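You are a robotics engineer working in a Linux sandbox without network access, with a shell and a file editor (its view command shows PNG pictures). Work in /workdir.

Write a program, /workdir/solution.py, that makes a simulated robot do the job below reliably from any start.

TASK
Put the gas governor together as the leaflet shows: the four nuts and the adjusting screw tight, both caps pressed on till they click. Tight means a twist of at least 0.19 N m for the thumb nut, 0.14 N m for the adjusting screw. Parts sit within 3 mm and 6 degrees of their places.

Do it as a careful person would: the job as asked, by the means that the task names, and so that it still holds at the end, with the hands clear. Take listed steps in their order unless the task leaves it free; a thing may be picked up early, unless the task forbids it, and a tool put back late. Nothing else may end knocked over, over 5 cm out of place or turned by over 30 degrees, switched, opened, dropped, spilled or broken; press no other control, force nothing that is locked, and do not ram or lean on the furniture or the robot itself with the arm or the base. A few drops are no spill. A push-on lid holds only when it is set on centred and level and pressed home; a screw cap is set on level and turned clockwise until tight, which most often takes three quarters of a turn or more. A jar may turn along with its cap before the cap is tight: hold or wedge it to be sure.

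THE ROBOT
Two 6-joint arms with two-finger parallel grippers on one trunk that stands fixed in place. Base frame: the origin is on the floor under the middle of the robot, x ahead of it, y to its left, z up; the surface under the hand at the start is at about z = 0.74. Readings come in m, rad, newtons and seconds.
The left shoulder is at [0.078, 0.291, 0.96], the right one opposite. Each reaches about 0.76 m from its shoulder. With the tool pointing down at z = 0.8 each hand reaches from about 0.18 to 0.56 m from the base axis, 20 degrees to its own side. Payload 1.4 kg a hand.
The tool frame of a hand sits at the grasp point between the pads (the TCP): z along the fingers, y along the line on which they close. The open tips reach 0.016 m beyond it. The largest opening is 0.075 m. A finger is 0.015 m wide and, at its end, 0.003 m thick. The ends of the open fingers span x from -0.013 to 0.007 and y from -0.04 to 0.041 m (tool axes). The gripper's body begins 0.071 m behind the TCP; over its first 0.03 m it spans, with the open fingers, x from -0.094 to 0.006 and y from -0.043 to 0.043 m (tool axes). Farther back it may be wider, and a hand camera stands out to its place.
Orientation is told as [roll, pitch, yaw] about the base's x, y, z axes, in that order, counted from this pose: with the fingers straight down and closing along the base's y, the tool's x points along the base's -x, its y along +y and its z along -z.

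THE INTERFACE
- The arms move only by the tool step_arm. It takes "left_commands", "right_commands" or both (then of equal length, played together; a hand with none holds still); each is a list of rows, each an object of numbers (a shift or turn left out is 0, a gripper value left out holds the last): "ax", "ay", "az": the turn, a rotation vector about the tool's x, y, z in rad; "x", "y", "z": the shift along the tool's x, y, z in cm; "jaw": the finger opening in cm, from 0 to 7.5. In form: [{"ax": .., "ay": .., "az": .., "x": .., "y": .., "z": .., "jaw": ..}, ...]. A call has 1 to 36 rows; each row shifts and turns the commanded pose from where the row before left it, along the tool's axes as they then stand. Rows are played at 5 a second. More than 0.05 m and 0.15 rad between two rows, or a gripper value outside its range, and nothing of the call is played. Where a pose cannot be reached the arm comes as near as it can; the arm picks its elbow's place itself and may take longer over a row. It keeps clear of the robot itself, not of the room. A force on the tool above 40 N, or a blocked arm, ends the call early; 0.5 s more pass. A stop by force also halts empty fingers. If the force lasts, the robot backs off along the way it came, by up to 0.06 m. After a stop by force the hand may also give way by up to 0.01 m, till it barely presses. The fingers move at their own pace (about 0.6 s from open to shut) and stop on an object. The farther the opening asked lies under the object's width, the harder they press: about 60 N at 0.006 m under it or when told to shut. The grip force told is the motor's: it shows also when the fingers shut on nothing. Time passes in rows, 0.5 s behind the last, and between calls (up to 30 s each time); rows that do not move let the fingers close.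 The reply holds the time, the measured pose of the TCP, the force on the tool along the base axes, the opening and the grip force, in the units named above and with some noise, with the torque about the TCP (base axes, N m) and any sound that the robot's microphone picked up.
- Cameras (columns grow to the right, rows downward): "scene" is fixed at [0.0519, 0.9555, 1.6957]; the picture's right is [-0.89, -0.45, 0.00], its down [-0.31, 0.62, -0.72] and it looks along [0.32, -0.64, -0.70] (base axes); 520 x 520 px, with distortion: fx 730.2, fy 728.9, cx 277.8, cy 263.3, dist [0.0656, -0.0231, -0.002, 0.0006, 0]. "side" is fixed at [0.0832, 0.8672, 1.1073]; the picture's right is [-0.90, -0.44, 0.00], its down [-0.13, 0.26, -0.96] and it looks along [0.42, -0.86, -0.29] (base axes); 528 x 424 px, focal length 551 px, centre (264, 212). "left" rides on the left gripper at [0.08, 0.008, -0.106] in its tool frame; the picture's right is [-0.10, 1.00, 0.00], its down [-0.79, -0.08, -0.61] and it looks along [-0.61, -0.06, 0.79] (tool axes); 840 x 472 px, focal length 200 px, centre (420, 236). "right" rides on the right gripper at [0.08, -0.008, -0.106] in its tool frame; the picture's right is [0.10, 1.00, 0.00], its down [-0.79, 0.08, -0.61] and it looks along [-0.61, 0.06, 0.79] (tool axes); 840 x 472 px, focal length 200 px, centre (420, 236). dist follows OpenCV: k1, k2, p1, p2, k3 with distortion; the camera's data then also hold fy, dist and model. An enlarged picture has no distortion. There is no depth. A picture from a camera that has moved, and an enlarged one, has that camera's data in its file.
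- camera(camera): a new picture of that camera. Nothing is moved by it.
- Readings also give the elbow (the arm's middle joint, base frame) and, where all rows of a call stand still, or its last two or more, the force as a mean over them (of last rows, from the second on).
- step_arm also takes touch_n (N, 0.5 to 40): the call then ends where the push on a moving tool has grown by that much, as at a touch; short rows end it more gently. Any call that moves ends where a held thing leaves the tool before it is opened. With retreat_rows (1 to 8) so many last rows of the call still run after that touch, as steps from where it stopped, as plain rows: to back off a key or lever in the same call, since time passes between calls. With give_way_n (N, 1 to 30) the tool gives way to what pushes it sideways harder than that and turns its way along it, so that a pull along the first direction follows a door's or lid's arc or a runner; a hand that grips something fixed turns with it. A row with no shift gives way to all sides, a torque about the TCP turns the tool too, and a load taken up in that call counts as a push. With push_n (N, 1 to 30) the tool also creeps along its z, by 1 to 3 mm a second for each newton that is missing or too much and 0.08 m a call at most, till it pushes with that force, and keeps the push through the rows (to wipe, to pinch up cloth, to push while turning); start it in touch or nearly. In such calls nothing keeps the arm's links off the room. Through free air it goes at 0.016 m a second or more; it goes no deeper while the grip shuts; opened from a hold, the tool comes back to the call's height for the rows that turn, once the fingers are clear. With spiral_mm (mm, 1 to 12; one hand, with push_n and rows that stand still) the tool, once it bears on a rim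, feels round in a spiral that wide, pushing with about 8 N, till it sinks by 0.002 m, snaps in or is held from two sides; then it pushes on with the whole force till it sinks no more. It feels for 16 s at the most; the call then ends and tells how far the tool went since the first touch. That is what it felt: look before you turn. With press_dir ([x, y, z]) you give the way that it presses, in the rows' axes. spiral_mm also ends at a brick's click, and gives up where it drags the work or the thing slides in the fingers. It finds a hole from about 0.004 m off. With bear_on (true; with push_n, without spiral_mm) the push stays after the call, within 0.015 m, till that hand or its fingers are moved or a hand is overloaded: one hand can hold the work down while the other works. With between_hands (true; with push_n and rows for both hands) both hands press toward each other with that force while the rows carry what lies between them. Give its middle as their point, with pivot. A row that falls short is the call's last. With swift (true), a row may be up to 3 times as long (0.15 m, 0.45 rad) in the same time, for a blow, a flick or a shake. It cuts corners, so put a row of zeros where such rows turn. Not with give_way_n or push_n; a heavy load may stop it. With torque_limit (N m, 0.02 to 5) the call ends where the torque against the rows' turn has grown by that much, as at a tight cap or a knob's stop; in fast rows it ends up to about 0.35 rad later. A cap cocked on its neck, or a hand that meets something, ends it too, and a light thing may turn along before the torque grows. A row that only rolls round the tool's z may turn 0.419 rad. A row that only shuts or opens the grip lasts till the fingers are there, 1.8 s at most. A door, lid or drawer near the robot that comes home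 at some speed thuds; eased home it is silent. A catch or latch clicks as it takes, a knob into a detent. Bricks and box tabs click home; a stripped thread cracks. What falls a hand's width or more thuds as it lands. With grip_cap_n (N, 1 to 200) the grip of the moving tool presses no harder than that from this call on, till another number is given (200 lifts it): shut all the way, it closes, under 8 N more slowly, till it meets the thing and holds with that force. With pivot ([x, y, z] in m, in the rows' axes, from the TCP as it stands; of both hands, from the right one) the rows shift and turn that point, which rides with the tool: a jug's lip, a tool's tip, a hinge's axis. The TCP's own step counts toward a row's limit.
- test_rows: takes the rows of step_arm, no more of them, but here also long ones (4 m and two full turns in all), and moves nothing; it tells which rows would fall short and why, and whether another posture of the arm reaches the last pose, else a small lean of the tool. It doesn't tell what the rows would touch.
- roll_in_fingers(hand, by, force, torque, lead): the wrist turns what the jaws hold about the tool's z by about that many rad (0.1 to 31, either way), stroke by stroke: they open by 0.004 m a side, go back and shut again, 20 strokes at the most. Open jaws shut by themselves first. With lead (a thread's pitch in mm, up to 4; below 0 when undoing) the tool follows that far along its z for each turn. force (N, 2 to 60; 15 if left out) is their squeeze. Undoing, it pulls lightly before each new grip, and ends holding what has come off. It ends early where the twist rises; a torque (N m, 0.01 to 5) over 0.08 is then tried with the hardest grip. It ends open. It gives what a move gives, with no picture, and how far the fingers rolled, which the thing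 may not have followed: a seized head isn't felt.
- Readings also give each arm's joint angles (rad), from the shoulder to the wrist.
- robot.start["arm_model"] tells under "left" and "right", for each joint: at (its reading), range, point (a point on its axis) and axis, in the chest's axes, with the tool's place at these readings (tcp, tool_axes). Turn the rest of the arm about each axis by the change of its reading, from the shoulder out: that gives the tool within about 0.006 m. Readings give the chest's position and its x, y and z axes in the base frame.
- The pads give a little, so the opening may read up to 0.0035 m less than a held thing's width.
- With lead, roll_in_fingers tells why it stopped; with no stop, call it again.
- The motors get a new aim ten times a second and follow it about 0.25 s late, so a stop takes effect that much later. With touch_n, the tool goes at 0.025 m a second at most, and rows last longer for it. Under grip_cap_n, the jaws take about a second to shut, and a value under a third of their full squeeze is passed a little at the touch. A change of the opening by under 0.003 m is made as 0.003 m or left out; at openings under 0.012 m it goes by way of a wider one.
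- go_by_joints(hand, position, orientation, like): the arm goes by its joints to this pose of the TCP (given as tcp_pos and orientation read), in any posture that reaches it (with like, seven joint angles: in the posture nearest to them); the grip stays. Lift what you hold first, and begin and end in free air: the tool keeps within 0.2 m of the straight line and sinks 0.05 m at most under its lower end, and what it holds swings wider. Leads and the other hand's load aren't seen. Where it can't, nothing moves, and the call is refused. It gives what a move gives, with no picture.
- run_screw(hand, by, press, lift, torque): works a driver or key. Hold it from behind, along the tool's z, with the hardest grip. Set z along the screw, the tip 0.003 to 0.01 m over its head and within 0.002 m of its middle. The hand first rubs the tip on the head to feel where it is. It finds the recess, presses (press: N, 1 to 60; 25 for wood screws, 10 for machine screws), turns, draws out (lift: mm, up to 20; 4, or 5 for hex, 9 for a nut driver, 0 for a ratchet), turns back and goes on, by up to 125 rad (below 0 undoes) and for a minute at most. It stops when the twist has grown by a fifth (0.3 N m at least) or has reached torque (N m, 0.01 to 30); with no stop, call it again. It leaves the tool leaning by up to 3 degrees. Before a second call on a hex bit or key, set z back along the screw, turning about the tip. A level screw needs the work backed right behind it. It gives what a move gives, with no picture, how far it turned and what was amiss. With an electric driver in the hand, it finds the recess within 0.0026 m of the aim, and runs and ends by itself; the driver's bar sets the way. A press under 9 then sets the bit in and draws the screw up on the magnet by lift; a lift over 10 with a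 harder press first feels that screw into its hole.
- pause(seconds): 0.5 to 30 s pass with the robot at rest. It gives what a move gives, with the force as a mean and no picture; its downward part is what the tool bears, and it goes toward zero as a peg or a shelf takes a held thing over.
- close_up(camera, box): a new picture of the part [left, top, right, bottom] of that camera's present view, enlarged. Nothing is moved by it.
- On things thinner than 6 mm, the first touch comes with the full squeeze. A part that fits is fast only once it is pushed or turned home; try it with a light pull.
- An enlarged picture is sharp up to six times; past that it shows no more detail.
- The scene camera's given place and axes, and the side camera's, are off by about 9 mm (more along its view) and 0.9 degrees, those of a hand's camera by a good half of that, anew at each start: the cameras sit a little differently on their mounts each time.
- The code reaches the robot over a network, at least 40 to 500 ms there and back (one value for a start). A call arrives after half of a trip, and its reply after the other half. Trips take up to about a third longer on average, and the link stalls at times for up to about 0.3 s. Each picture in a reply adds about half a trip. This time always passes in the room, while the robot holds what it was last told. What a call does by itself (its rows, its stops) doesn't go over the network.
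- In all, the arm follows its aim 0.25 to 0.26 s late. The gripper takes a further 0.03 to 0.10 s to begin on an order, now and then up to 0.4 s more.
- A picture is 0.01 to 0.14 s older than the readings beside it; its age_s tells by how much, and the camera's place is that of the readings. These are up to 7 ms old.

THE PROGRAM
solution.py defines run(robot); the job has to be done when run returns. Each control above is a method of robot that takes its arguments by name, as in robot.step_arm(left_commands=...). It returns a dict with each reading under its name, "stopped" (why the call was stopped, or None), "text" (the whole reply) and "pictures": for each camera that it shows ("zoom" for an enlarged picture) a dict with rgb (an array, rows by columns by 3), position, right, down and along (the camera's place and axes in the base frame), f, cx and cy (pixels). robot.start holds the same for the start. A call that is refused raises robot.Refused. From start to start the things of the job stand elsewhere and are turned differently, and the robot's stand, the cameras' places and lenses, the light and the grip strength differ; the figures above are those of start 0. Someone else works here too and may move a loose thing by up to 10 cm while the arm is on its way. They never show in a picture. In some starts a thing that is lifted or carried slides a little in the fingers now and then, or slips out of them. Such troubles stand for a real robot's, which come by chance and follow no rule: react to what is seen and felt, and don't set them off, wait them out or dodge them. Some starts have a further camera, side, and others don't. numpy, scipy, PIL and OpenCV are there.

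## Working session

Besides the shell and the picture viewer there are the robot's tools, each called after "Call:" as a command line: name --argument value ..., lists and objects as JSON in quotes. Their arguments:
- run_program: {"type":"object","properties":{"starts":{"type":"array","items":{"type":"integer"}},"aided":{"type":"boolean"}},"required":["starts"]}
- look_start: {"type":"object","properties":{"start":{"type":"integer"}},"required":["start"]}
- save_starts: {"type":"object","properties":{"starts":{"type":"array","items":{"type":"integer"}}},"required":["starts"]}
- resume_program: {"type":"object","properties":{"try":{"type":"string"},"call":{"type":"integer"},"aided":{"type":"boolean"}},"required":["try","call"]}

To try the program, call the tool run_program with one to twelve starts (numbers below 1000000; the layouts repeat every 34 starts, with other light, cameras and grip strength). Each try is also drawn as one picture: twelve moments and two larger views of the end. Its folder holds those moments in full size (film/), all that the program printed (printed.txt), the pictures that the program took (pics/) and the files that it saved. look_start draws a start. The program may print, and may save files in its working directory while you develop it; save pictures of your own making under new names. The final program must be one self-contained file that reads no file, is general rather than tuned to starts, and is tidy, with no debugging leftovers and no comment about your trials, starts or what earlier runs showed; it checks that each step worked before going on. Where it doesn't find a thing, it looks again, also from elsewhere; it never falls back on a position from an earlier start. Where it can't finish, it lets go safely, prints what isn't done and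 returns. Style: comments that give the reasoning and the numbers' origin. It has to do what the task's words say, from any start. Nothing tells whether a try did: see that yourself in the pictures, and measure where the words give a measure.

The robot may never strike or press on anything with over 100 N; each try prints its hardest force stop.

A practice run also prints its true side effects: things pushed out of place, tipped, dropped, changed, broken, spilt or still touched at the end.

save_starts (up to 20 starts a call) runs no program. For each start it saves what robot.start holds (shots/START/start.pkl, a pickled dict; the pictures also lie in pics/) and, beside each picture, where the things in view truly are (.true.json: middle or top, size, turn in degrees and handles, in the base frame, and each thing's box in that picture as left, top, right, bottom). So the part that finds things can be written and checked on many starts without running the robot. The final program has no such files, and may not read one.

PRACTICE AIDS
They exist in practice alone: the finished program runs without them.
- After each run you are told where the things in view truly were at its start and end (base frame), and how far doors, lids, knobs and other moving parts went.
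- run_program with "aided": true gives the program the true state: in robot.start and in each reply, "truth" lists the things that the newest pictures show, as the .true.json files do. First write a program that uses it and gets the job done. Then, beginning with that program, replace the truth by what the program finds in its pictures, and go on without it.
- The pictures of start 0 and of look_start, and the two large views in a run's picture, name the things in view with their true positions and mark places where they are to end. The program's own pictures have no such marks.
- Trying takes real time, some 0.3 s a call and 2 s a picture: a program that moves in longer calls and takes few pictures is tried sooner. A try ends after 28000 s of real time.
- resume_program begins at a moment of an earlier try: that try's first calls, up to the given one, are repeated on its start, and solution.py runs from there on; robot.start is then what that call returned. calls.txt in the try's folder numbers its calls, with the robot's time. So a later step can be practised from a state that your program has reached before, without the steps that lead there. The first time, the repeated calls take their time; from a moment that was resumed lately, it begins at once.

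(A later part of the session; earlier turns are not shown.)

```bash
cd /workdir && ls && wc -l src/*.py dev/*.py && cat src/10_geometry.py src/20_shapes.py
```

```text
dev
pics
runs
shots
solution.py
src
start0
tools
view
    97 src/10_geometry.py
   192 src/20_shapes.py
   180 src/30_fitting.py
   227 src/40_arm.py
    45 src/50_bench.py
   227 src/60_handling.py
    84 dev/base.py
     6 dev/build.py
    29 dev/dbg.py
    33 dev/e1.py
    24 dev/e2.py
    28 dev/e3.py
    18 dev/e4.py
    14 dev/e5.py
    46 dev/e6.py
   131 dev/edge0.py
    16 dev/m1.py
    20 dev/m2.py
    26 dev/m3.py
    69 dev/m4.py
    48 dev/m5.py
    26 dev/plan_view.py
   968 dev/sol.py
    19 dev/t1.py
    52 dev/t2.py
    18 dev/t3.py
    17 dev/t4.py
     9 dev/t5.py
    48 dev/t6.py
    43 dev/t6b.py
  2760 total
import math

import cv2
import numpy as np
from scipy import ndimage
from scipy.optimize import least_squares

# Lengths are in mm and angles in rad throughout; the robot's m and cm are converted in Arm.
TABLE = 740.0  # height of the bench, from the task
UP = np.array([0.0, 0.0, 1.0])


class Trouble(Exception):
    """A step did not work out."""


# ---------------------------------------------------------------- rigid motions

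def rotation(vector):
    return cv2.Rodrigues(np.asarray(vector, float))[0]


def rotvec(matrix):
    """Rotation vector of a matrix; OpenCV's own rounds small turns off to zero."""
    axis = 0.5 * np.array([matrix[2, 1] - matrix[1, 2], matrix[0, 2] - matrix[2, 0], matrix[1, 0] - matrix[0, 1]])
    sine, cosine = np.linalg.norm(axis), 0.5 * (np.trace(matrix) - 1)
    if cosine < -0.9:
        return cv2.Rodrigues(np.ascontiguousarray(matrix))[0].ravel()
    return axis * (math.atan2(sine, cosine) / sine if sine > 1e-9 else 1.0)


def about_z(angle):
    return rotation([0, 0, angle])


def unit(v):
    v = np.asarray(v, float)
    return v / (np.linalg.norm(v, axis=-1, keepdims=True) + 1e-12)


def turn_onto(a, b):
    """The shortest turn that takes the direction a to b."""
    axis = np.cross(a, b)
    return rotation(unit(axis) * math.atan2(np.linalg.norm(axis), np.dot(a, b)))


def wrap(angle, period=2 * math.pi):
    return (angle + period / 2) % period - period / 2


def orthonormal(matrix):
    u, _, v = np.linalg.svd(np.array(matrix, float))
    return u @ v


class Pose:
    """A frame: axes R (columns) and origin t. `a @ b` chains frames or maps points."""

    def __init__(self, t=(0, 0, 0), R=None):
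        self.t = np.array(t, float)
        self.R = np.eye(3) if R is None else np.array(R, float)

    def __matmul__(self, other):
        if isinstance(other, Pose):
            return Pose(self.R @ other.t + self.t, self.R @ other.R)
        return np.asarray(other, float) @ self.R.T + self.t

    def inv(self):
        return Pose(-self.R.T @ self.t, self.R.T)

    def moved(self, shift):
        return Pose(self.t + shift, self.R)

    def raised(self, height):
        return self.moved(UP * height)

    @property
    def yaw(self):
        return math.atan2(self.R[1, 0] - self.R[0, 1], self.R[0, 0] + self.R[1, 1])

    @property
    def lean(self):
        return math.acos(min(1.0, self.R[2, 2]))


def standing(xy, yaw=0.0, z=TABLE):
    return Pose([xy[0], xy[1], z], about_z(yaw))


def pointing_down(heading, tilt=0.0):
    """Tool axes with the camera looking along `heading`, the fingers leaning that way by `tilt`."""
    return about_z(heading) @ rotation([0, -tilt, 0]) @ np.diag([-1.0, 1.0, -1.0])


def heading_of(tool):
    return math.atan2(-tool.R[0, 1], tool.R[1, 1])


# ---------------------------------------------------------------- shapes
# All sizes were measured in enlarged pictures of the parts. A part's frame has its origin in the
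# middle of its foot and z up its axis, the way it stands on the bench and sits in the governor.

SKIN = 0.2  # solids are shrunk by this much, so that an edge is not hidden by its own faces


class Shape:
    """Edges that show in pictures, and the solid that hides what lies behind it."""

    def __init__(self, radius, height, symmetry=0.0):
        self.radius, self.height, self.symmetry = radius, height, symmetry  # symmetry 0: round
        self.edges, self.walls, self.solids = [], [], []
        self.posts = []  # upright cylinders (x, y, radius, top) that together wrap it

    def line(self, a, b, spacing=3.0):
        a, b = np.array(a, float), np.array(b, float)
        n = max(2, round(np.linalg.norm(b - a) / spacing))
        along = 0.06 + 0.88 * (np.arange(n) + 0.5) / n
        self.edges.append(np.c_[a + along[:, None] * (b - a), np.tile(unit(b - a), (n, 1))])
        return self

    def polygon(self, corners, z, spacing=3.0):
        for a, b in zip(corners, np.roll(corners, -1, 0)):
            self.line([*a, z], [*b, z], spacing)
        return self

    def ring(self, r, z, at=(0, 0)):
        n = int(np.clip(4 * r, 12, 56))
        a = (np.arange(n) + 0.5) * 2 * np.pi / n
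        c, s = np.cos(a), np.sin(a)
        self.edges.append(np.c_[at[0] + r * c, at[1] + r * s, np.full(n, z), -s, c, 0 * a])
        return self

    def turned(self, profile, bore=0.0, at=(0, 0), no_edge=()):
        """A round solid from its (radius, height) corners, bottom to top, with a bore through it."""
        radii, heights = np.array(profile, float).T
        for i, (r, z) in enumerate(profile):
            self.posts.append((*at, r, z))
            if i not in no_edge:
                self.ring(r, z, at)
            if i and r == radii[i - 1] and z - heights[i - 1] > 3:
                self.walls.append((*at, r, heights[i - 1], z))
        if bore:
            self.ring(bore, heights[-1], at)
        steps = heights + 1e-4 * np.arange(len(heights))

        def solid(x, y, z):
            r = np.hypot(x - at[0], y - at[1])
            return (r < np.interp(z + SKIN, steps, radii, 0, 0) - SKIN) & (r > (bore + SKIN if bore else -1))
        self.solids.append(solid)
        return self

    def plate(self, half, thickness, hole=0.0, hollow=lambda r, z: False):
        """A square with 6 mm cut off its corners, and holes for the studs."""
        cut = half - 6
        corners = [(half, cut), (cut, half), (-cut, half), (-half, cut),
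                   (-half, -cut), (-cut, -half), (cut, -half), (half, -cut)]
        self.polygon(corners, thickness)
        self.posts += [(x * k, y * k, half - 39 * k + 1, thickness) for x, y in STUDS for k in (0.5, 1)]
        self.posts.append((0, 0, half, thickness))
        if thickness > 3:
            self.polygon(corners, 0, 8.0)
        if thickness > 20:
            for corner in corners:
                self.line([*corner, 0], [*corner, thickness], 6.0)
        for stud in STUDS if hole else []:
            self.ring(hole, thickness, stud)
        self.solids.append(lambda x, y, z: (np.maximum(abs(x), abs(y)) < half - SKIN)
                           & (abs(x) + abs(y) < half + cut - SKIN) & (z > 0) & (z < thickness - SKIN)
                           & np.logical_not(hollow(np.hypot(x, y), z)))
        return self

    def plus(self, other, offset):
        """This shape with another one fixed to it."""
        dx, dy, dz = offset
        both = Shape(self.radius, max(self.height, dz + other.height), self.symmetry)
        both.edges = self.edges + [e + [dx, dy, dz, 0, 0, 0] for e in other.edges]
        both.walls = self.walls + [(x + dx, y + dy, r, a + dz, b + dz) for x, y, r, a, b in other.walls]
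        both.posts = self.posts + [(x + dx, y + dy, r, top + dz) for x, y, r, top in other.posts]
        both.solids = self.solids + [lambda x, y, z: other.contains(np.stack([x - dx, y - dy, z - dz], -1))]
        return both

    def contains(self, points):
        near = ((np.hypot(points[..., 0], points[..., 1]) < self.radius + 1)
                & (points[..., 2] > -1) & (points[..., 2] < self.height + 1))
        inside = np.zeros(near.shape, bool)
        x, y, z = points[near].T
        inside[near] = np.any([solid(x, y, z) for solid in self.solids], 0)
        return inside

    def outline(self, eye):
        """Points and directions of all edges, with the cylinders' flanks as seen from `eye`."""
        flanks = Shape(0, 0)
        for x, y, r, z0, z1 in self.walls:
            dx, dy = eye[0] - x, eye[1] - y
            half = math.acos(min(1.0, r / (math.hypot(dx, dy) + 1e-9)))
            for a in math.atan2(dy, dx) + np.array([half, -half]):
                foot = x + r * math.cos(a), y + r * math.sin(a)
                flanks.line([*foot, z0], [*foot, z1], 2.2)
        rows = np.vstack(self.edges + flanks.edges)
        return rows[:, :3], rows[:, 3:]


STUDS = [(39.0, 39.0), (-39.0, 39.0), (-39.0, -39.0), (39.0, -39.0)]
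STUD_TOP = 70.0
NIPPLE = (64.0, 0.0)  # the test point, on the port along the body's +x
NIPPLE_TOP = 54.0


def body_shape():
    body = Shape(78, STUD_TOP, 2 * math.pi)
    body.plate(50, 46, hollow=lambda r, z: ((r < 33) & (z > 38 - SKIN)) | ((r < 19 + SKIN) & (z > 12)))
    recess = [(33 * math.cos(a), 33 * math.sin(a)) for a in np.arange(16) * math.pi / 8]
    body.polygon(recess, 46, 4.0).polygon(recess, 38, 4.0).ring(18.9, 38)
    for stud in STUDS:
        body.turned([(3, 46), (3, 68), (1.7, STUD_TOP)], at=stud, no_edge=(0, 1))
    hexagon = [(21 * math.cos(a), 20 + 21 * math.sin(a)) for a in np.arange(6) * math.pi / 3]
    for side in (1, -1):
        body.posts.append((56 * side, 0, 27, 38))
        for a, b in zip(hexagon, np.roll(hexagon, 1, 0)):
            body.line([50 * side, *a], [73.9 * side, *a], 4.0).line([73.9 * side, *a], [73.9 * side, *b], 4.0)
    body.solids.append(lambda x, y, z: (abs(x) > 49) & (abs(x) < 73.9 - SKIN) & (abs(z - 20) < 18.2 - SKIN)
                       & (0.866 * abs(y) + 0.5 * abs(z - 20) < 18.2 - SKIN))
    return body.turned([(6.5, 38), (6.5, 42), (3.9, 42), (3.9, 52.5), (2.9, NIPPLE_TOP)], at=NIPPLE,
                       no_edge=(0, 1, 2, 3))


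SHAPES = {
    'body': body_shape(),
    'filter ring': Shape(18.4, 33).turned([(18.4, 1.4), (18.4, 31.5), (18.05, 33)], bore=15.35,
                                          no_edge=(1,)).ring(14.05, 32.1),
    'valve spindle': Shape(13.5, 44).turned([(13.45, 1.9), (13.45, 5.8), (6.2, 5.8), (6.2, 33.8), (3.95, 33.8),
                                             (3.95, 41.4), (2.5, 44)]),
    'diaphragm': Shape(66, 19.5, math.pi / 2).plate(49.5, 2, hole=3.6).turned(
        [(13.4, 2), (13.4, 14), (7.9, 14), (7.9, 17.8), (6.45, 19.5)]),
    'spring': Shape(12, 38).turned([(11.55, 1.7), (11.55, 36.3)], bore=8.5),
    'spring button': Shape(13, 15).turned([(8, 0), (8, 5), (13, 5), (13, 13), (11.5, 15)], no_edge=(0, 1)),
    'cover': Shape(67, 71, math.pi / 2).plate(50, 6, hole=3.3, hollow=lambda r, z: r < 15).turned(
        [(34.8, 6), (17.85, 20.7), (17.85, 70.5)], bore=14.3),
    'thumb nut': Shape(12.6, 13).turned([(8, 0), (8, 4.3), (12.6, 4.3), (12.6, 11.5), (12.1, 12.25), (11.75, 13)],
                                        bore=4.1, no_edge=(0, 1, 3)).ring(3.28, 12),
    'adjusting screw': Shape(14.4, 25).turned([(14.4, 1.4), (14.4, 10.9), (12.6, 10.9), (12.6, 23), (12.15, 23.9),
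                                               (11, 25)], no_edge=(2, 3)),
    'dust cap': Shape(21.6, 27).turned([(21.55, 0), (21.55, 25.4), (20, 27)]),
    'test point cap': Shape(7.5, 18).turned([(7.5, 0.3), (7.5, 16), (6, 18)]),
}


class Gripper:
    """The hand in the tool frame: two triangular plates, straight on the camera's side, and their slide."""

    TIP = 16.0
    THICKNESS = [0, 27, 61, 70], [2.7, 7.6, 20.6, 23]  # of a finger, by the height over its tip
    BACK = [0, 21, 46, 58, 66], [6.5, 22.4, 46.4, 64, 94]  # how far it reaches along -x there
    radius, height = 70.0, -100.0  # wraps all that the camera can see of it

    def __init__(self, opening):
        self.half = opening / 2

    def outline(self):
        drawn = Shape(45, 0)
        for side in (1, -1):
            outer = [(6, 2.64, 15), (5.74, 7.61, -11.5), (7.1, 20.6, -45)]
            inner = [(5, 0.19, 16), (-6.45, 0.17, 16), (-22.4, 0.18, -5), (-46.4, 2.15, -30)]
            apex = [(5.5, 1.0, 15.6), (5.5, 2.0, 15.6)]
            for chain, spacing in ((outer, 2.0), (inner, 2.5), (apex, 0.25)):
                points = [(x, side * (self.half + y), z) for x, y, z in chain]
                    drawn.line(a, b, spacing)
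        return drawn

    def contains(self, points, margin=0.6):
        x, out, up = points[..., 0], abs(points[..., 1]) - self.half, self.TIP - points[..., 2]
        finger = ((up > -margin) & (out > 0.4 - margin) & (out < np.interp(up, *self.THICKNESS) + margin)
                  & (x < 6.3 + margin) & (x > -np.interp(up, *self.BACK) - margin))
        return finger | (up > 69 - margin) & (out < max(23, 45 - self.half) + margin) & (x < 8 + margin)

    def hull(self):
        """Points on the fingers, the slide, the wrist and the camera with its rod."""
        points = []
        for up in (0, 5, 10, 16, 23, 31, 40, 49, 58, 66):
            back, thickness = np.interp(up, *self.BACK), np.interp(up, *self.THICKNESS)
            points += [(x, side * (self.half + out), self.TIP - up) for side in (1, -1) for out in (0, thickness)
                       for x in np.linspace(-back, 6, int(back / 12) + 3)]
        points += [(x, y, -68) for x in np.linspace(-94, 8, 8) for y in np.linspace(-48, 48, 7)]
        points += [(-44 + 50 * math.cos(a), 50 * math.sin(a), z) for a in np.arange(8) * math.pi / 4
                   for z in (-110, -170)]
        points += [(x, y, -112 + z) for x, z in ((20, 10), (45, 10), (65, 0), (76, 16), (87, 23), (98, 12), (109, 0))
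                   for y in (-26, -9, 9, 26)]
        return np.array(points, float)
```

```bash
cd /workdir && cat src/30_fitting.py src/40_arm.py
```

```text
# ---------------------------------------------------------------- fitting shapes to pictures

class View:
    """A picture, with the camera's frame (x right, y down, z ahead) as well as it is known."""

    def __init__(self, picture, camera, blockers=()):
        self.rgb, self.camera, self.blockers = picture['rgb'], camera, list(blockers)
        self.f = picture['f']
        self.centre = np.array([picture['cx'], picture['cy']]) - 0.5
        self.size = np.array(self.rgb.shape[1::-1])
        self._smooth = None

    @property
    def smooth(self):
        """Lightly smoothed, with dark tones lifted, so that black parts show against black fingers."""
        if self._smooth is None:
            blurred = cv2.GaussianBlur(self.rgb.astype(np.float32), (0, 0), 0.9)
            self._smooth = 255 * ((blurred + 8) / 263) ** np.float32(0.7)
        return self._smooth

    def project(self, points):
        seen = self.camera.inv() @ points
        return seen[..., :2] / np.maximum(seen[..., 2:], 1.0) * self.f + self.centre

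    def on_plane(self, pixels, z):
        """Where the rays through these pixels meet a level plane."""
        flat = (np.asarray(pixels, float) - self.centre) / self.f
        rays = np.concatenate([flat, np.ones_like(flat[..., :1])], -1) @ self.camera.R.T
        return self.camera.t + rays * ((z - self.camera.t[2]) / np.minimum(rays[..., 2:], -1e-3))

    def within(self, pixels, border=3):
        return np.all((pixels > border) & (pixels < self.size - 1 - border), -1)

    def scale(self, point):
        """Pixels per mm at a point."""
        return self.f / max((self.camera.inv() @ point)[2], 1.0)

    def unhidden(self, points, solids):
        """Walks along each line of sight where it passes a solid, to see if that is in the way."""
        rays = self.camera.t - points
        length = np.linalg.norm(rays, axis=1)[:, None]
        rays = rays / length
        clear = np.ones(len(points), bool)
        for solid, pose in solids:
            centre = pose @ [0, 0, solid.height / 2]
            size = math.hypot(solid.radius, solid.height / 2)
            passing = ((centre - points) * rays).sum(1)[:, None]
            near = clear & (np.linalg.norm(points + passing * rays - centre, axis=1) < size)
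            steps = np.c_[np.tile(np.arange(0.7, 8, 0.6), (near.sum(), 1)),
                          np.clip(passing[near] + np.arange(-size, size, 1.6), 0.7, length[near])]
            path = points[near, None] + rays[near, None] * steps[..., None]
            clear[near] = ~solid.contains(pose.inv() @ path).any(1)
        return clear

    def visible_edges(self, shape, pose, others=()):
        points, directions = shape.outline(pose.inv() @ self.camera.t)
        solids = ([(shape, pose)] if shape.solids else []) + list(others) + self.blockers
        keep = self.unhidden(pose @ points, solids)
        return points[keep], directions[keep]

    def edge_pixels(self, pose, points, directions):
        """The pixels of edge points, and the edges' normals there."""
        pixels = self.project(pose @ points)
        along = unit(self.project(pose @ (points + 0.05 * directions)) - pixels)
        return pixels, along[:, ::-1] * [1, -1]

    def crossings(self, pixels, normals, reach):
        """Where the colour steps along each normal (px), and how surely each step is an edge (0 to 1)."""
        s = np.arange(-reach - 1, reach + 1.01, 0.5)
        line = pixels[:, None] + normals[:, None] * s[:, None]
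        profile = 0
        for aside in (-2, -1, 0, 1, 2):
            spots = (line + aside * (normals[:, ::-1] * [1, -1])[:, None]).astype(np.float32)
            profile = profile + cv2.remap(self.smooth, spots[..., 0], spots[..., 1], cv2.INTER_CUBIC,
                                          borderMode=cv2.BORDER_REPLICATE) / 5
        slope = np.linalg.norm(profile[:, 2:] - profile[:, :-2], axis=2)
        before, here, after = slope[:, :-2], slope[:, 1:-1], slope[:, 2:]
        offsets = s[2:-2] + 0.25 * np.clip((before - after) / np.minimum(before - 2 * here + after, -1e-6), -1, 1)
        # The mat's grain gives slopes of up to 4 grey levels a pixel, real edges 8 and more.
        return offsets, np.where((here >= before) & (here >= after), here ** 2 / (here ** 2 + 6.0 ** 2), 0)


class Fit:
    def __init__(self, pose, support, shown, spread=None):
        self.pose = pose
        self.support = support  # how much of the outline that should show was found, 0 to 1
        self.shown = shown  # number of edge points that should show
        self.spread = spread  # covariance of the pose: shifts and turns along its own axes


def edge_field(view, centre, half, shrink):
    """Edge directions round a pixel as doubled-angle vectors, so that a dot product compares them."""
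    n = int(half / shrink)
    to_picture = np.array([[shrink, 0, centre[0] - n * shrink], [0, shrink, centre[1] - n * shrink]], float)
    source = view.smooth if shrink < 1.3 else cv2.GaussianBlur(view.smooth, (0, 0), 0.45 * shrink)
    patch = cv2.warpAffine(source, to_picture, (2 * n + 1, 2 * n + 1), borderMode=cv2.BORDER_REPLICATE,
                           flags=cv2.INTER_LINEAR | cv2.WARP_INVERSE_MAP)
    gx, gy = cv2.Sobel(patch, -1, 1, 0) / 8, cv2.Sobel(patch, -1, 0, 1) / 8
    energy = (gx * gx + gy * gy).sum(2) + (7.0 + 1.5 * shrink) ** 2
    field = np.dstack([(gx * gx - gy * gy).sum(2) / energy, (2 * gx * gy).sum(2) / energy])
    return cv2.GaussianBlur(field.astype(np.float32), (0, 0), 0.7), n


def search(view, shape, pose, reach, others=(), yaws=(0.0,), ranges=(1.0,), keep=1):
    """Slides the outline over the picture, by up to `reach` mm, turned by `yaws` and moved along the
    line of sight by the factors `ranges`. Returns the best few poses."""
    middle = pose @ [0, 0, shape.height / 2]
    scale, centre = view.scale(middle), view.project(middle)
    shrink = max(1.0, scale * max(shape.radius, reach / 2, 18) / 45)
    slide = int(reach * scale / shrink) + 1
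    field, n = edge_field(view, centre, 1.9 * math.hypot(shape.radius, shape.height / 2) * scale / min(ranges)
                          + (slide + 2) * shrink, shrink)
    planes = np.ascontiguousarray(field.transpose(2, 0, 1))
    windows = np.lib.stride_tricks.sliding_window_view(planes, (2 * slide + 1,) * 2, (1, 2))
    found = []
    for yaw in yaws:
        turned = pose @ Pose(R=about_z(yaw))
        points, directions = view.visible_edges(shape, turned, others)
        stride = len(points) // 160 + 1
        for factor in ranges if len(points) > 10 else ():
            trial = turned.moved((middle - view.camera.t) * (factor - 1))
            pixels, normals = view.edge_pixels(trial, points[::stride], directions[::stride])
            cells = np.clip(np.round((pixels - centre) / shrink).astype(int) + n - slide, 0, 2 * (n - slide))
            score = np.zeros((2 * slide + 1,) * 2, np.float32)
            for (u, v), (a, b) in zip(cells, normals):
                score += windows[0, v, u] * np.float32(a * a - b * b) + windows[1, v, u] * np.float32(2 * a * b)
            v, u = np.unravel_index(score.argmax(), score.shape)
            shift = view.camera.R @ np.array([u - slide, v - slide, 0]) * shrink * factor / scale
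            found.append((score[v, u] / len(cells), trial.moved(shift)))
    return [pose for _, pose in sorted(found, key=lambda item: -item[0])[:keep]]


def refine(view, shape, pose, sigmas, others=(), prior=None, reach=2.0):
    """Pulls the outline onto the picture's edges within `reach` mm. `sigmas` tell how far the pose may
    be from `prior`: shifts and turns along its own axes, about the shape's middle."""
    middle = Pose([0, 0, shape.height / 2])
    prior = (prior or pose) @ middle
    stiffness = np.diag(1 / np.square(sigmas))
    scale = view.scale(pose @ middle.t)
    fine = max(0.6, 0.12 * scale)  # px: the meshes' facets stray about 0.1 mm from true circles
    start = max(reach * scale, 3.0)
    for span, widths in ((start, [start / 2, start / 3, start / 5]), (4 * fine, [2 * fine, 1.4 * fine, fine, fine])):
        points, directions = view.visible_edges(shape, pose, others)
        pixels, normals = view.edge_pixels(pose, points, directions)
        keep = view.within(pixels)
        if keep.sum() < 12:
            return Fit(pose, 0.0, 0)
        points, pixels, normals = points[keep], pixels[keep], normals[keep]
        offsets, sureness = view.crossings(pixels, normals, span)
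        rows = np.arange(len(points))
        for width in np.maximum(widths, fine):
            def across(p):
                return ((view.project(p @ points) - pixels) * normals).sum(1)

            def nudged(d):
                return pose @ middle @ Pose(d[:3], rotation(d[3:])) @ middle.inv()
            now = across(pose)
            misses = offsets - now[:, None]
            pull = sureness * np.exp(-0.5 * (misses / width) ** 2)
            best = pull.argmax(1)
            miss, pull = misses[rows, best], pull[rows, best]
            # Neighbouring points err alike, hence a doubt of 1.5 widths for each of them.
            weight = pull / (1.5 * width) ** 2
            slopes = np.array([(across(nudged(d)) - now) / 1e-4 for d in 1e-4 * np.eye(6)]).T
            astray = (pose @ middle).inv() @ prior
            information = slopes.T @ (slopes * weight[:, None]) + stiffness
            step = np.linalg.solve(information, slopes.T @ (weight * miss)
                                   + stiffness @ np.r_[astray.t, rotvec(astray.R)])
            pose = nudged(step)
    return Fit(pose, float(pull.mean()), len(points), np.linalg.inv(information))


def locate(view, shape, pose, reach, sigmas, others=(), yaws=(0.0,), ranges=(1.0,), keep=2):
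    """The best fit of a shape that is expected near `pose`."""
    fits = [Fit(pose, 0.0, 0)]
    for start in search(view, shape, pose, reach, others, yaws, ranges, keep):
        fits.append(refine(view, shape, start, sigmas, others, reach=max(1.2, shape.radius / 25)))
    return max(fits, key=lambda fit: fit.support)



# ---------------------------------------------------------------- the arms
# Link lengths and joint ranges are those of robot.start['arm_model']. The angles used here are the
# same for both arms: bearing, shoulder, elbow, wrist pitch, wrist yaw and roll.

SHOULDER = (20.0, 960.0)  # out from the arm's upright axis, and height
UPPER_ARM, FOREARM, FOREARM_RISE, WRIST = 264.0, 252.2, 0.2402, 74.0
HAND = np.array([44.0, 0.0, 166.3])  # from the wrist's centre to the TCP, in the tool frame
LOWEST = np.array([-1.6, -1.536, FOREARM_RISE + 0.08, -1.536, -1.536, -2.059])
HIGHEST = np.array([1.6, 2.059, 3.054, 1.536, 1.536, 2.059])
USUAL = np.array([0.0, 0.5, 1.6, 1.0, 0.0, 0.0])


def forward(angles, base):
    bearing, shoulder, elbow, pitch, yaw, roll = angles
    slope, hang = shoulder + elbow - math.pi / 2 - FOREARM_RISE, shoulder + elbow + pitch - math.pi
    out = SHOULDER[0] + UPPER_ARM * math.sin(shoulder) + FOREARM * math.cos(slope) - WRIST * math.sin(hang)
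    z = SHOULDER[1] + UPPER_ARM * math.cos(shoulder) - FOREARM * math.sin(slope) - WRIST * math.cos(hang)
    axes = about_z(bearing) @ rotation([0, hang, 0]) @ rotation([yaw, 0, 0]) @ pointing_down(roll)
    return Pose(axes @ HAND + [base[0] + out * math.cos(bearing), base[1] + out * math.sin(bearing), z], axes)


def inverse(pose, base):
    """The angles for a pose. Beyond reach the elbow comes out overstretched, below its range."""
    x, y, z = pose.t - pose.R @ HAND - [*base, 0]
    bearing = math.atan2(y, x)
    axes = about_z(-bearing) @ pose.R
    hang = math.atan2(-axes[0, 2], -axes[2, 2])
    out, up = math.hypot(x, y) + WRIST * math.sin(hang) - SHOULDER[0], z + WRIST * math.cos(hang) - SHOULDER[1]
    cosine = (out ** 2 + up ** 2 - UPPER_ARM ** 2 - FOREARM ** 2) / (2 * UPPER_ARM * FOREARM)
    bend = math.acos(max(cosine, -1)) if cosine < 1 else 1 - cosine
    shoulder = math.atan2(out, up) - math.atan2(FOREARM * math.sin(bend), UPPER_ARM + FOREARM * math.cos(bend))
    elbow = bend + FOREARM_RISE
    return np.array([bearing, shoulder, elbow, hang + math.pi - shoulder - elbow,
                     math.asin(np.clip(axes[1, 2], -1, 1)), math.atan2(-axes[1, 0], axes[1, 1])])


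class Link:
    """The robot and its latest reply."""

    def __init__(self, robot):
        self.robot, self.reply, self.rested = robot, robot.start, True

    def call(self, control, **arguments):
        self.reply = getattr(self.robot, control)(**arguments)
        self.rested = control == 'pause'
        return self.reply

    def rest(self):
        """Pictures are a little older than the readings, so the two agree only once the arms are still."""
        if not self.rested:
            self.call('pause', seconds=0.5)


class Arm:
    """One arm. `read` is the tool's frame by the motors, `pose` the same with what the camera has
    taught about their error. All moves are given in the corrected terms."""

    # The error has an offset and a gain for each joint, a shift, and a turn of the camera about the
    # TCP. These are their likely sizes: the task tells of 2 to 6 degrees, most of it in the wrist.
    DOUBT = np.r_[0.012, 0.015, 0.015, 0.05, 0.04, 0.07, [0.012] * 6, [12.0] * 3, [0.007] * 3]

    def __init__(self, link, name):
        self.link, self.name = link, name
        self.side = 1 if name == 'left' else -1
        self.base = np.array([60.0, 300.0 * self.side])
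        picture = link.robot.start['pictures'][name]
        axes = orthonormal([picture['right'], picture['down'], picture['along']]).T
        self.mount = self.read.inv() @ Pose(1000 * np.array(picture['position']), axes)
        self.lens = {key: picture[key] for key in ('f', 'cx', 'cy')}
        self.error = np.zeros(len(self.DOUBT))
        self.held = None  # the thing in the fingers
        self.grip = None  # its pose in the tool frame

    # readings

    def reading(self, key):
        return np.array(self.link.reply[f'{self.name}_{key}'])

    @property
    def read(self):
        roll, pitch, yaw = self.reading('orientation')
        turn = about_z(yaw) @ rotation([0, pitch, 0]) @ rotation([roll, 0, 0])
        return Pose(1000 * self.reading('tcp_pos'), turn @ pointing_down(0))

    @property
    def opening(self):
        return 1000 * float(self.reading('opening'))

    @property
    def pose(self):
        return self.corrected(self.read, self.error)

    # kinematics

    def corrected(self, read, error):
        angles = inverse(read, self.base)
        true = forward(angles + error[:6] + error[6:12] * (angles - USUAL), self.base)
        return (true @ forward(angles, self.base).inv() @ read).moved(error[12:15])

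    def camera(self, read, error):
        return self.corrected(read, error) @ Pose(R=rotation(error[15:])) @ self.mount

    def angles(self, pose):
        """What the motors read when the tool truly has this pose."""
        true = inverse(pose.moved(-self.error[12:15]), self.base)
        return USUAL + (true - USUAL - self.error[:6]) / (1 + self.error[6:12])

    def margin(self, pose):
        """How far (rad) the joints stay from their limits; negative if the pose is out of reach."""
        angles = self.angles(pose)
        return min((angles - LOWEST).min(), (HIGHEST - angles).min())

    def bearing(self, point):
        return math.atan2(point[1] - self.base[1], point[0] - self.base[0])

    def distance(self, point):
        return math.hypot(point[0] - self.base[0], point[1] - self.base[1])

    def drawn_in(self, pose):
        """The pose, brought as much nearer to the arm's base as it takes to reach it."""
        inward = 4 * unit([*(self.base - pose.t[:2]), 0])
        while self.distance(pose.t) > 280:
            angles = self.angles(pose)
            if angles[2] > LOWEST[2] + 0.02 and angles[3] < HIGHEST[3] - 0.01:
                break
            pose = pose.moved(inward)
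        return pose

    # moves

    def play(self, reads, opening=None, **options):
        """Runs through these readings in turn, a row for each."""
        rows, last = [], self.read
        for read in reads:
            step = last.inv() @ read
            rows.append(dict(zip(('x', 'y', 'z', 'ax', 'ay', 'az'), map(float, [*step.t / 10, *rotvec(step.R)]))))
            last = read
        if opening is not None:
            rows[0]['jaw'] = float(np.clip(opening, 0, 75)) / 10
        for first in range(0, len(rows), 36):
            reply = self.link.call('step_arm', **{f'{self.name}_commands': rows[first:first + 36]}, **options)
            if reply['stopped']:
                break
        return reply

    def line(self, pose, stride=30.0, **options):
        """Moves straight to a pose by at most `stride` mm a row. The tool turns as it would if the
        joints went evenly, which takes the roll the way round that its range allows."""
        start, first, last = self.read, inverse(self.read, self.base), self.angles(pose)
        shift = forward(last, self.base).t - start.t
        # The three pitch joints turn the tool by their sum; a row may turn 0.15 rad.
        change = last - first
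        turn = math.hypot(abs(change[0]) + abs(change[5]), abs(change[1:4].sum()) + abs(change[4]))
        n = max(1, math.ceil(np.linalg.norm(shift) / stride), math.ceil(turn / 0.14), math.ceil(abs(change[2]) / 0.15))
        return self.play([Pose(start.t + shift * k / n, forward(first + change * k / n, self.base).R)
                          for k in range(1, n + 1)], **options)

    def settle(self, pose, within=0.5, **options):
        """The soft joints stop short by some mm, so the rest of the way is asked for again."""
        for _ in range(4):
            reply = self.line(pose, **options)
            miss = self.pose.inv() @ pose
            if reply['stopped'] or np.linalg.norm(miss.t) < within and np.linalg.norm(rotvec(miss.R)) < within / 60:
                break
        return reply

    def jaws(self, opening, **options):
        return self.link.call('step_arm', **{f'{self.name}_commands': [{'jaw': float(opening) / 10}]}, **options)

    # pictures

    def look(self, point=None, span=None):
        """A picture from the hand's camera: all of it, or enlarged to show `span` mm round a point."""
        self.link.rest()
        camera = self.camera(self.read, self.error)
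        if point is None:
            picture = self.link.robot.camera(camera=self.name)['pictures'][self.name]
        else:
            seen = camera.inv() @ point
            depth = max(seen[2], 30.0)
            middle = np.array([self.lens['cx'], self.lens['cy']])
            zoom = np.clip(middle[1] * depth / (self.lens['f'] * span), 1.1, 6.0)
            half = np.floor(middle / zoom)
            centre = np.round(np.clip(seen[:2] / depth * self.lens['f'] + middle, half, 2 * middle - half))
            box = [int(v) for v in (*(centre - half), *(centre + half))]
            picture = self.link.robot.close_up(camera=self.name, box=box)['pictures']['zoom']
        return View(picture, camera, [(Gripper(self.opening), self.pose)])

    def aimed(self, place, target, twist=0.0):
        """The tool's pose with its camera at `place` and a free view of `target`. The fingers begin 31
        degrees off the tool's z, so the tool leans until the target is at most 22 degrees off it."""
        sight = unit(target - place)
        bearing = self.bearing(place)
        axes = pointing_down(bearing + np.clip(wrap(math.atan2(sight[1], sight[0]) + twist - bearing), -1.7, 1.7))
        axes = rotation(unit(np.cross(-UP, sight)) * max(0.0, math.acos(-sight[2]) - 0.38)) @ axes
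        return Pose(place - axes @ self.mount.t, axes)

    def calibrate_mount(self):
        """The camera sits some 5 mm off its given place. The outline of the fingers tells where."""
        for opening in (50, 65, 35):
            self.jaws(opening)
            view = self.look(self.pose @ [0, 0, -5], 45)
            view.blockers = []
            fit = locate(view, Gripper(self.opening).outline(), self.pose, 16, [6, 6, 6, 0.01, 0.002, 0.01],
                         ranges=np.arange(0.91, 1.1, 0.015), keep=3)
            if fit.support > 0.6:
                self.mount = fit.pose.inv() @ view.camera
                return
        raise Trouble(f'the {self.name} camera does not show its fingers')

    def calibrate(self, sightings, landmark, fixed):
        """Fits the error to sightings (reading, pose in the camera's frame) of a thing that stands level
        on the bench. Its place is fitted too unless it is `fixed`, and is returned."""
        def place(x):
            return landmark if fixed else standing(landmark.t[:2] + 100 * x[-3:-1], landmark.yaw + x[-1])

        def misses(x):
            rows = [x]
            for read, seen in sightings:
                miss = self.camera(read, x[:-3] * self.DOUBT).inv() @ place(x) @ seen.inv()
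                rows.append(np.r_[miss.t / 0.9, rotvec(miss.R) / 0.003])  # the play of the joints
            return np.concatenate(rows)
        x = least_squares(misses, np.r_[self.error / self.DOUBT, 0, 0, 0], method='lm', ftol=1e-3).x
        self.error = x[:-3] * self.DOUBT
        return place(x), abs(misses(x)[len(x):]).reshape(-1, 6).max(1)
```

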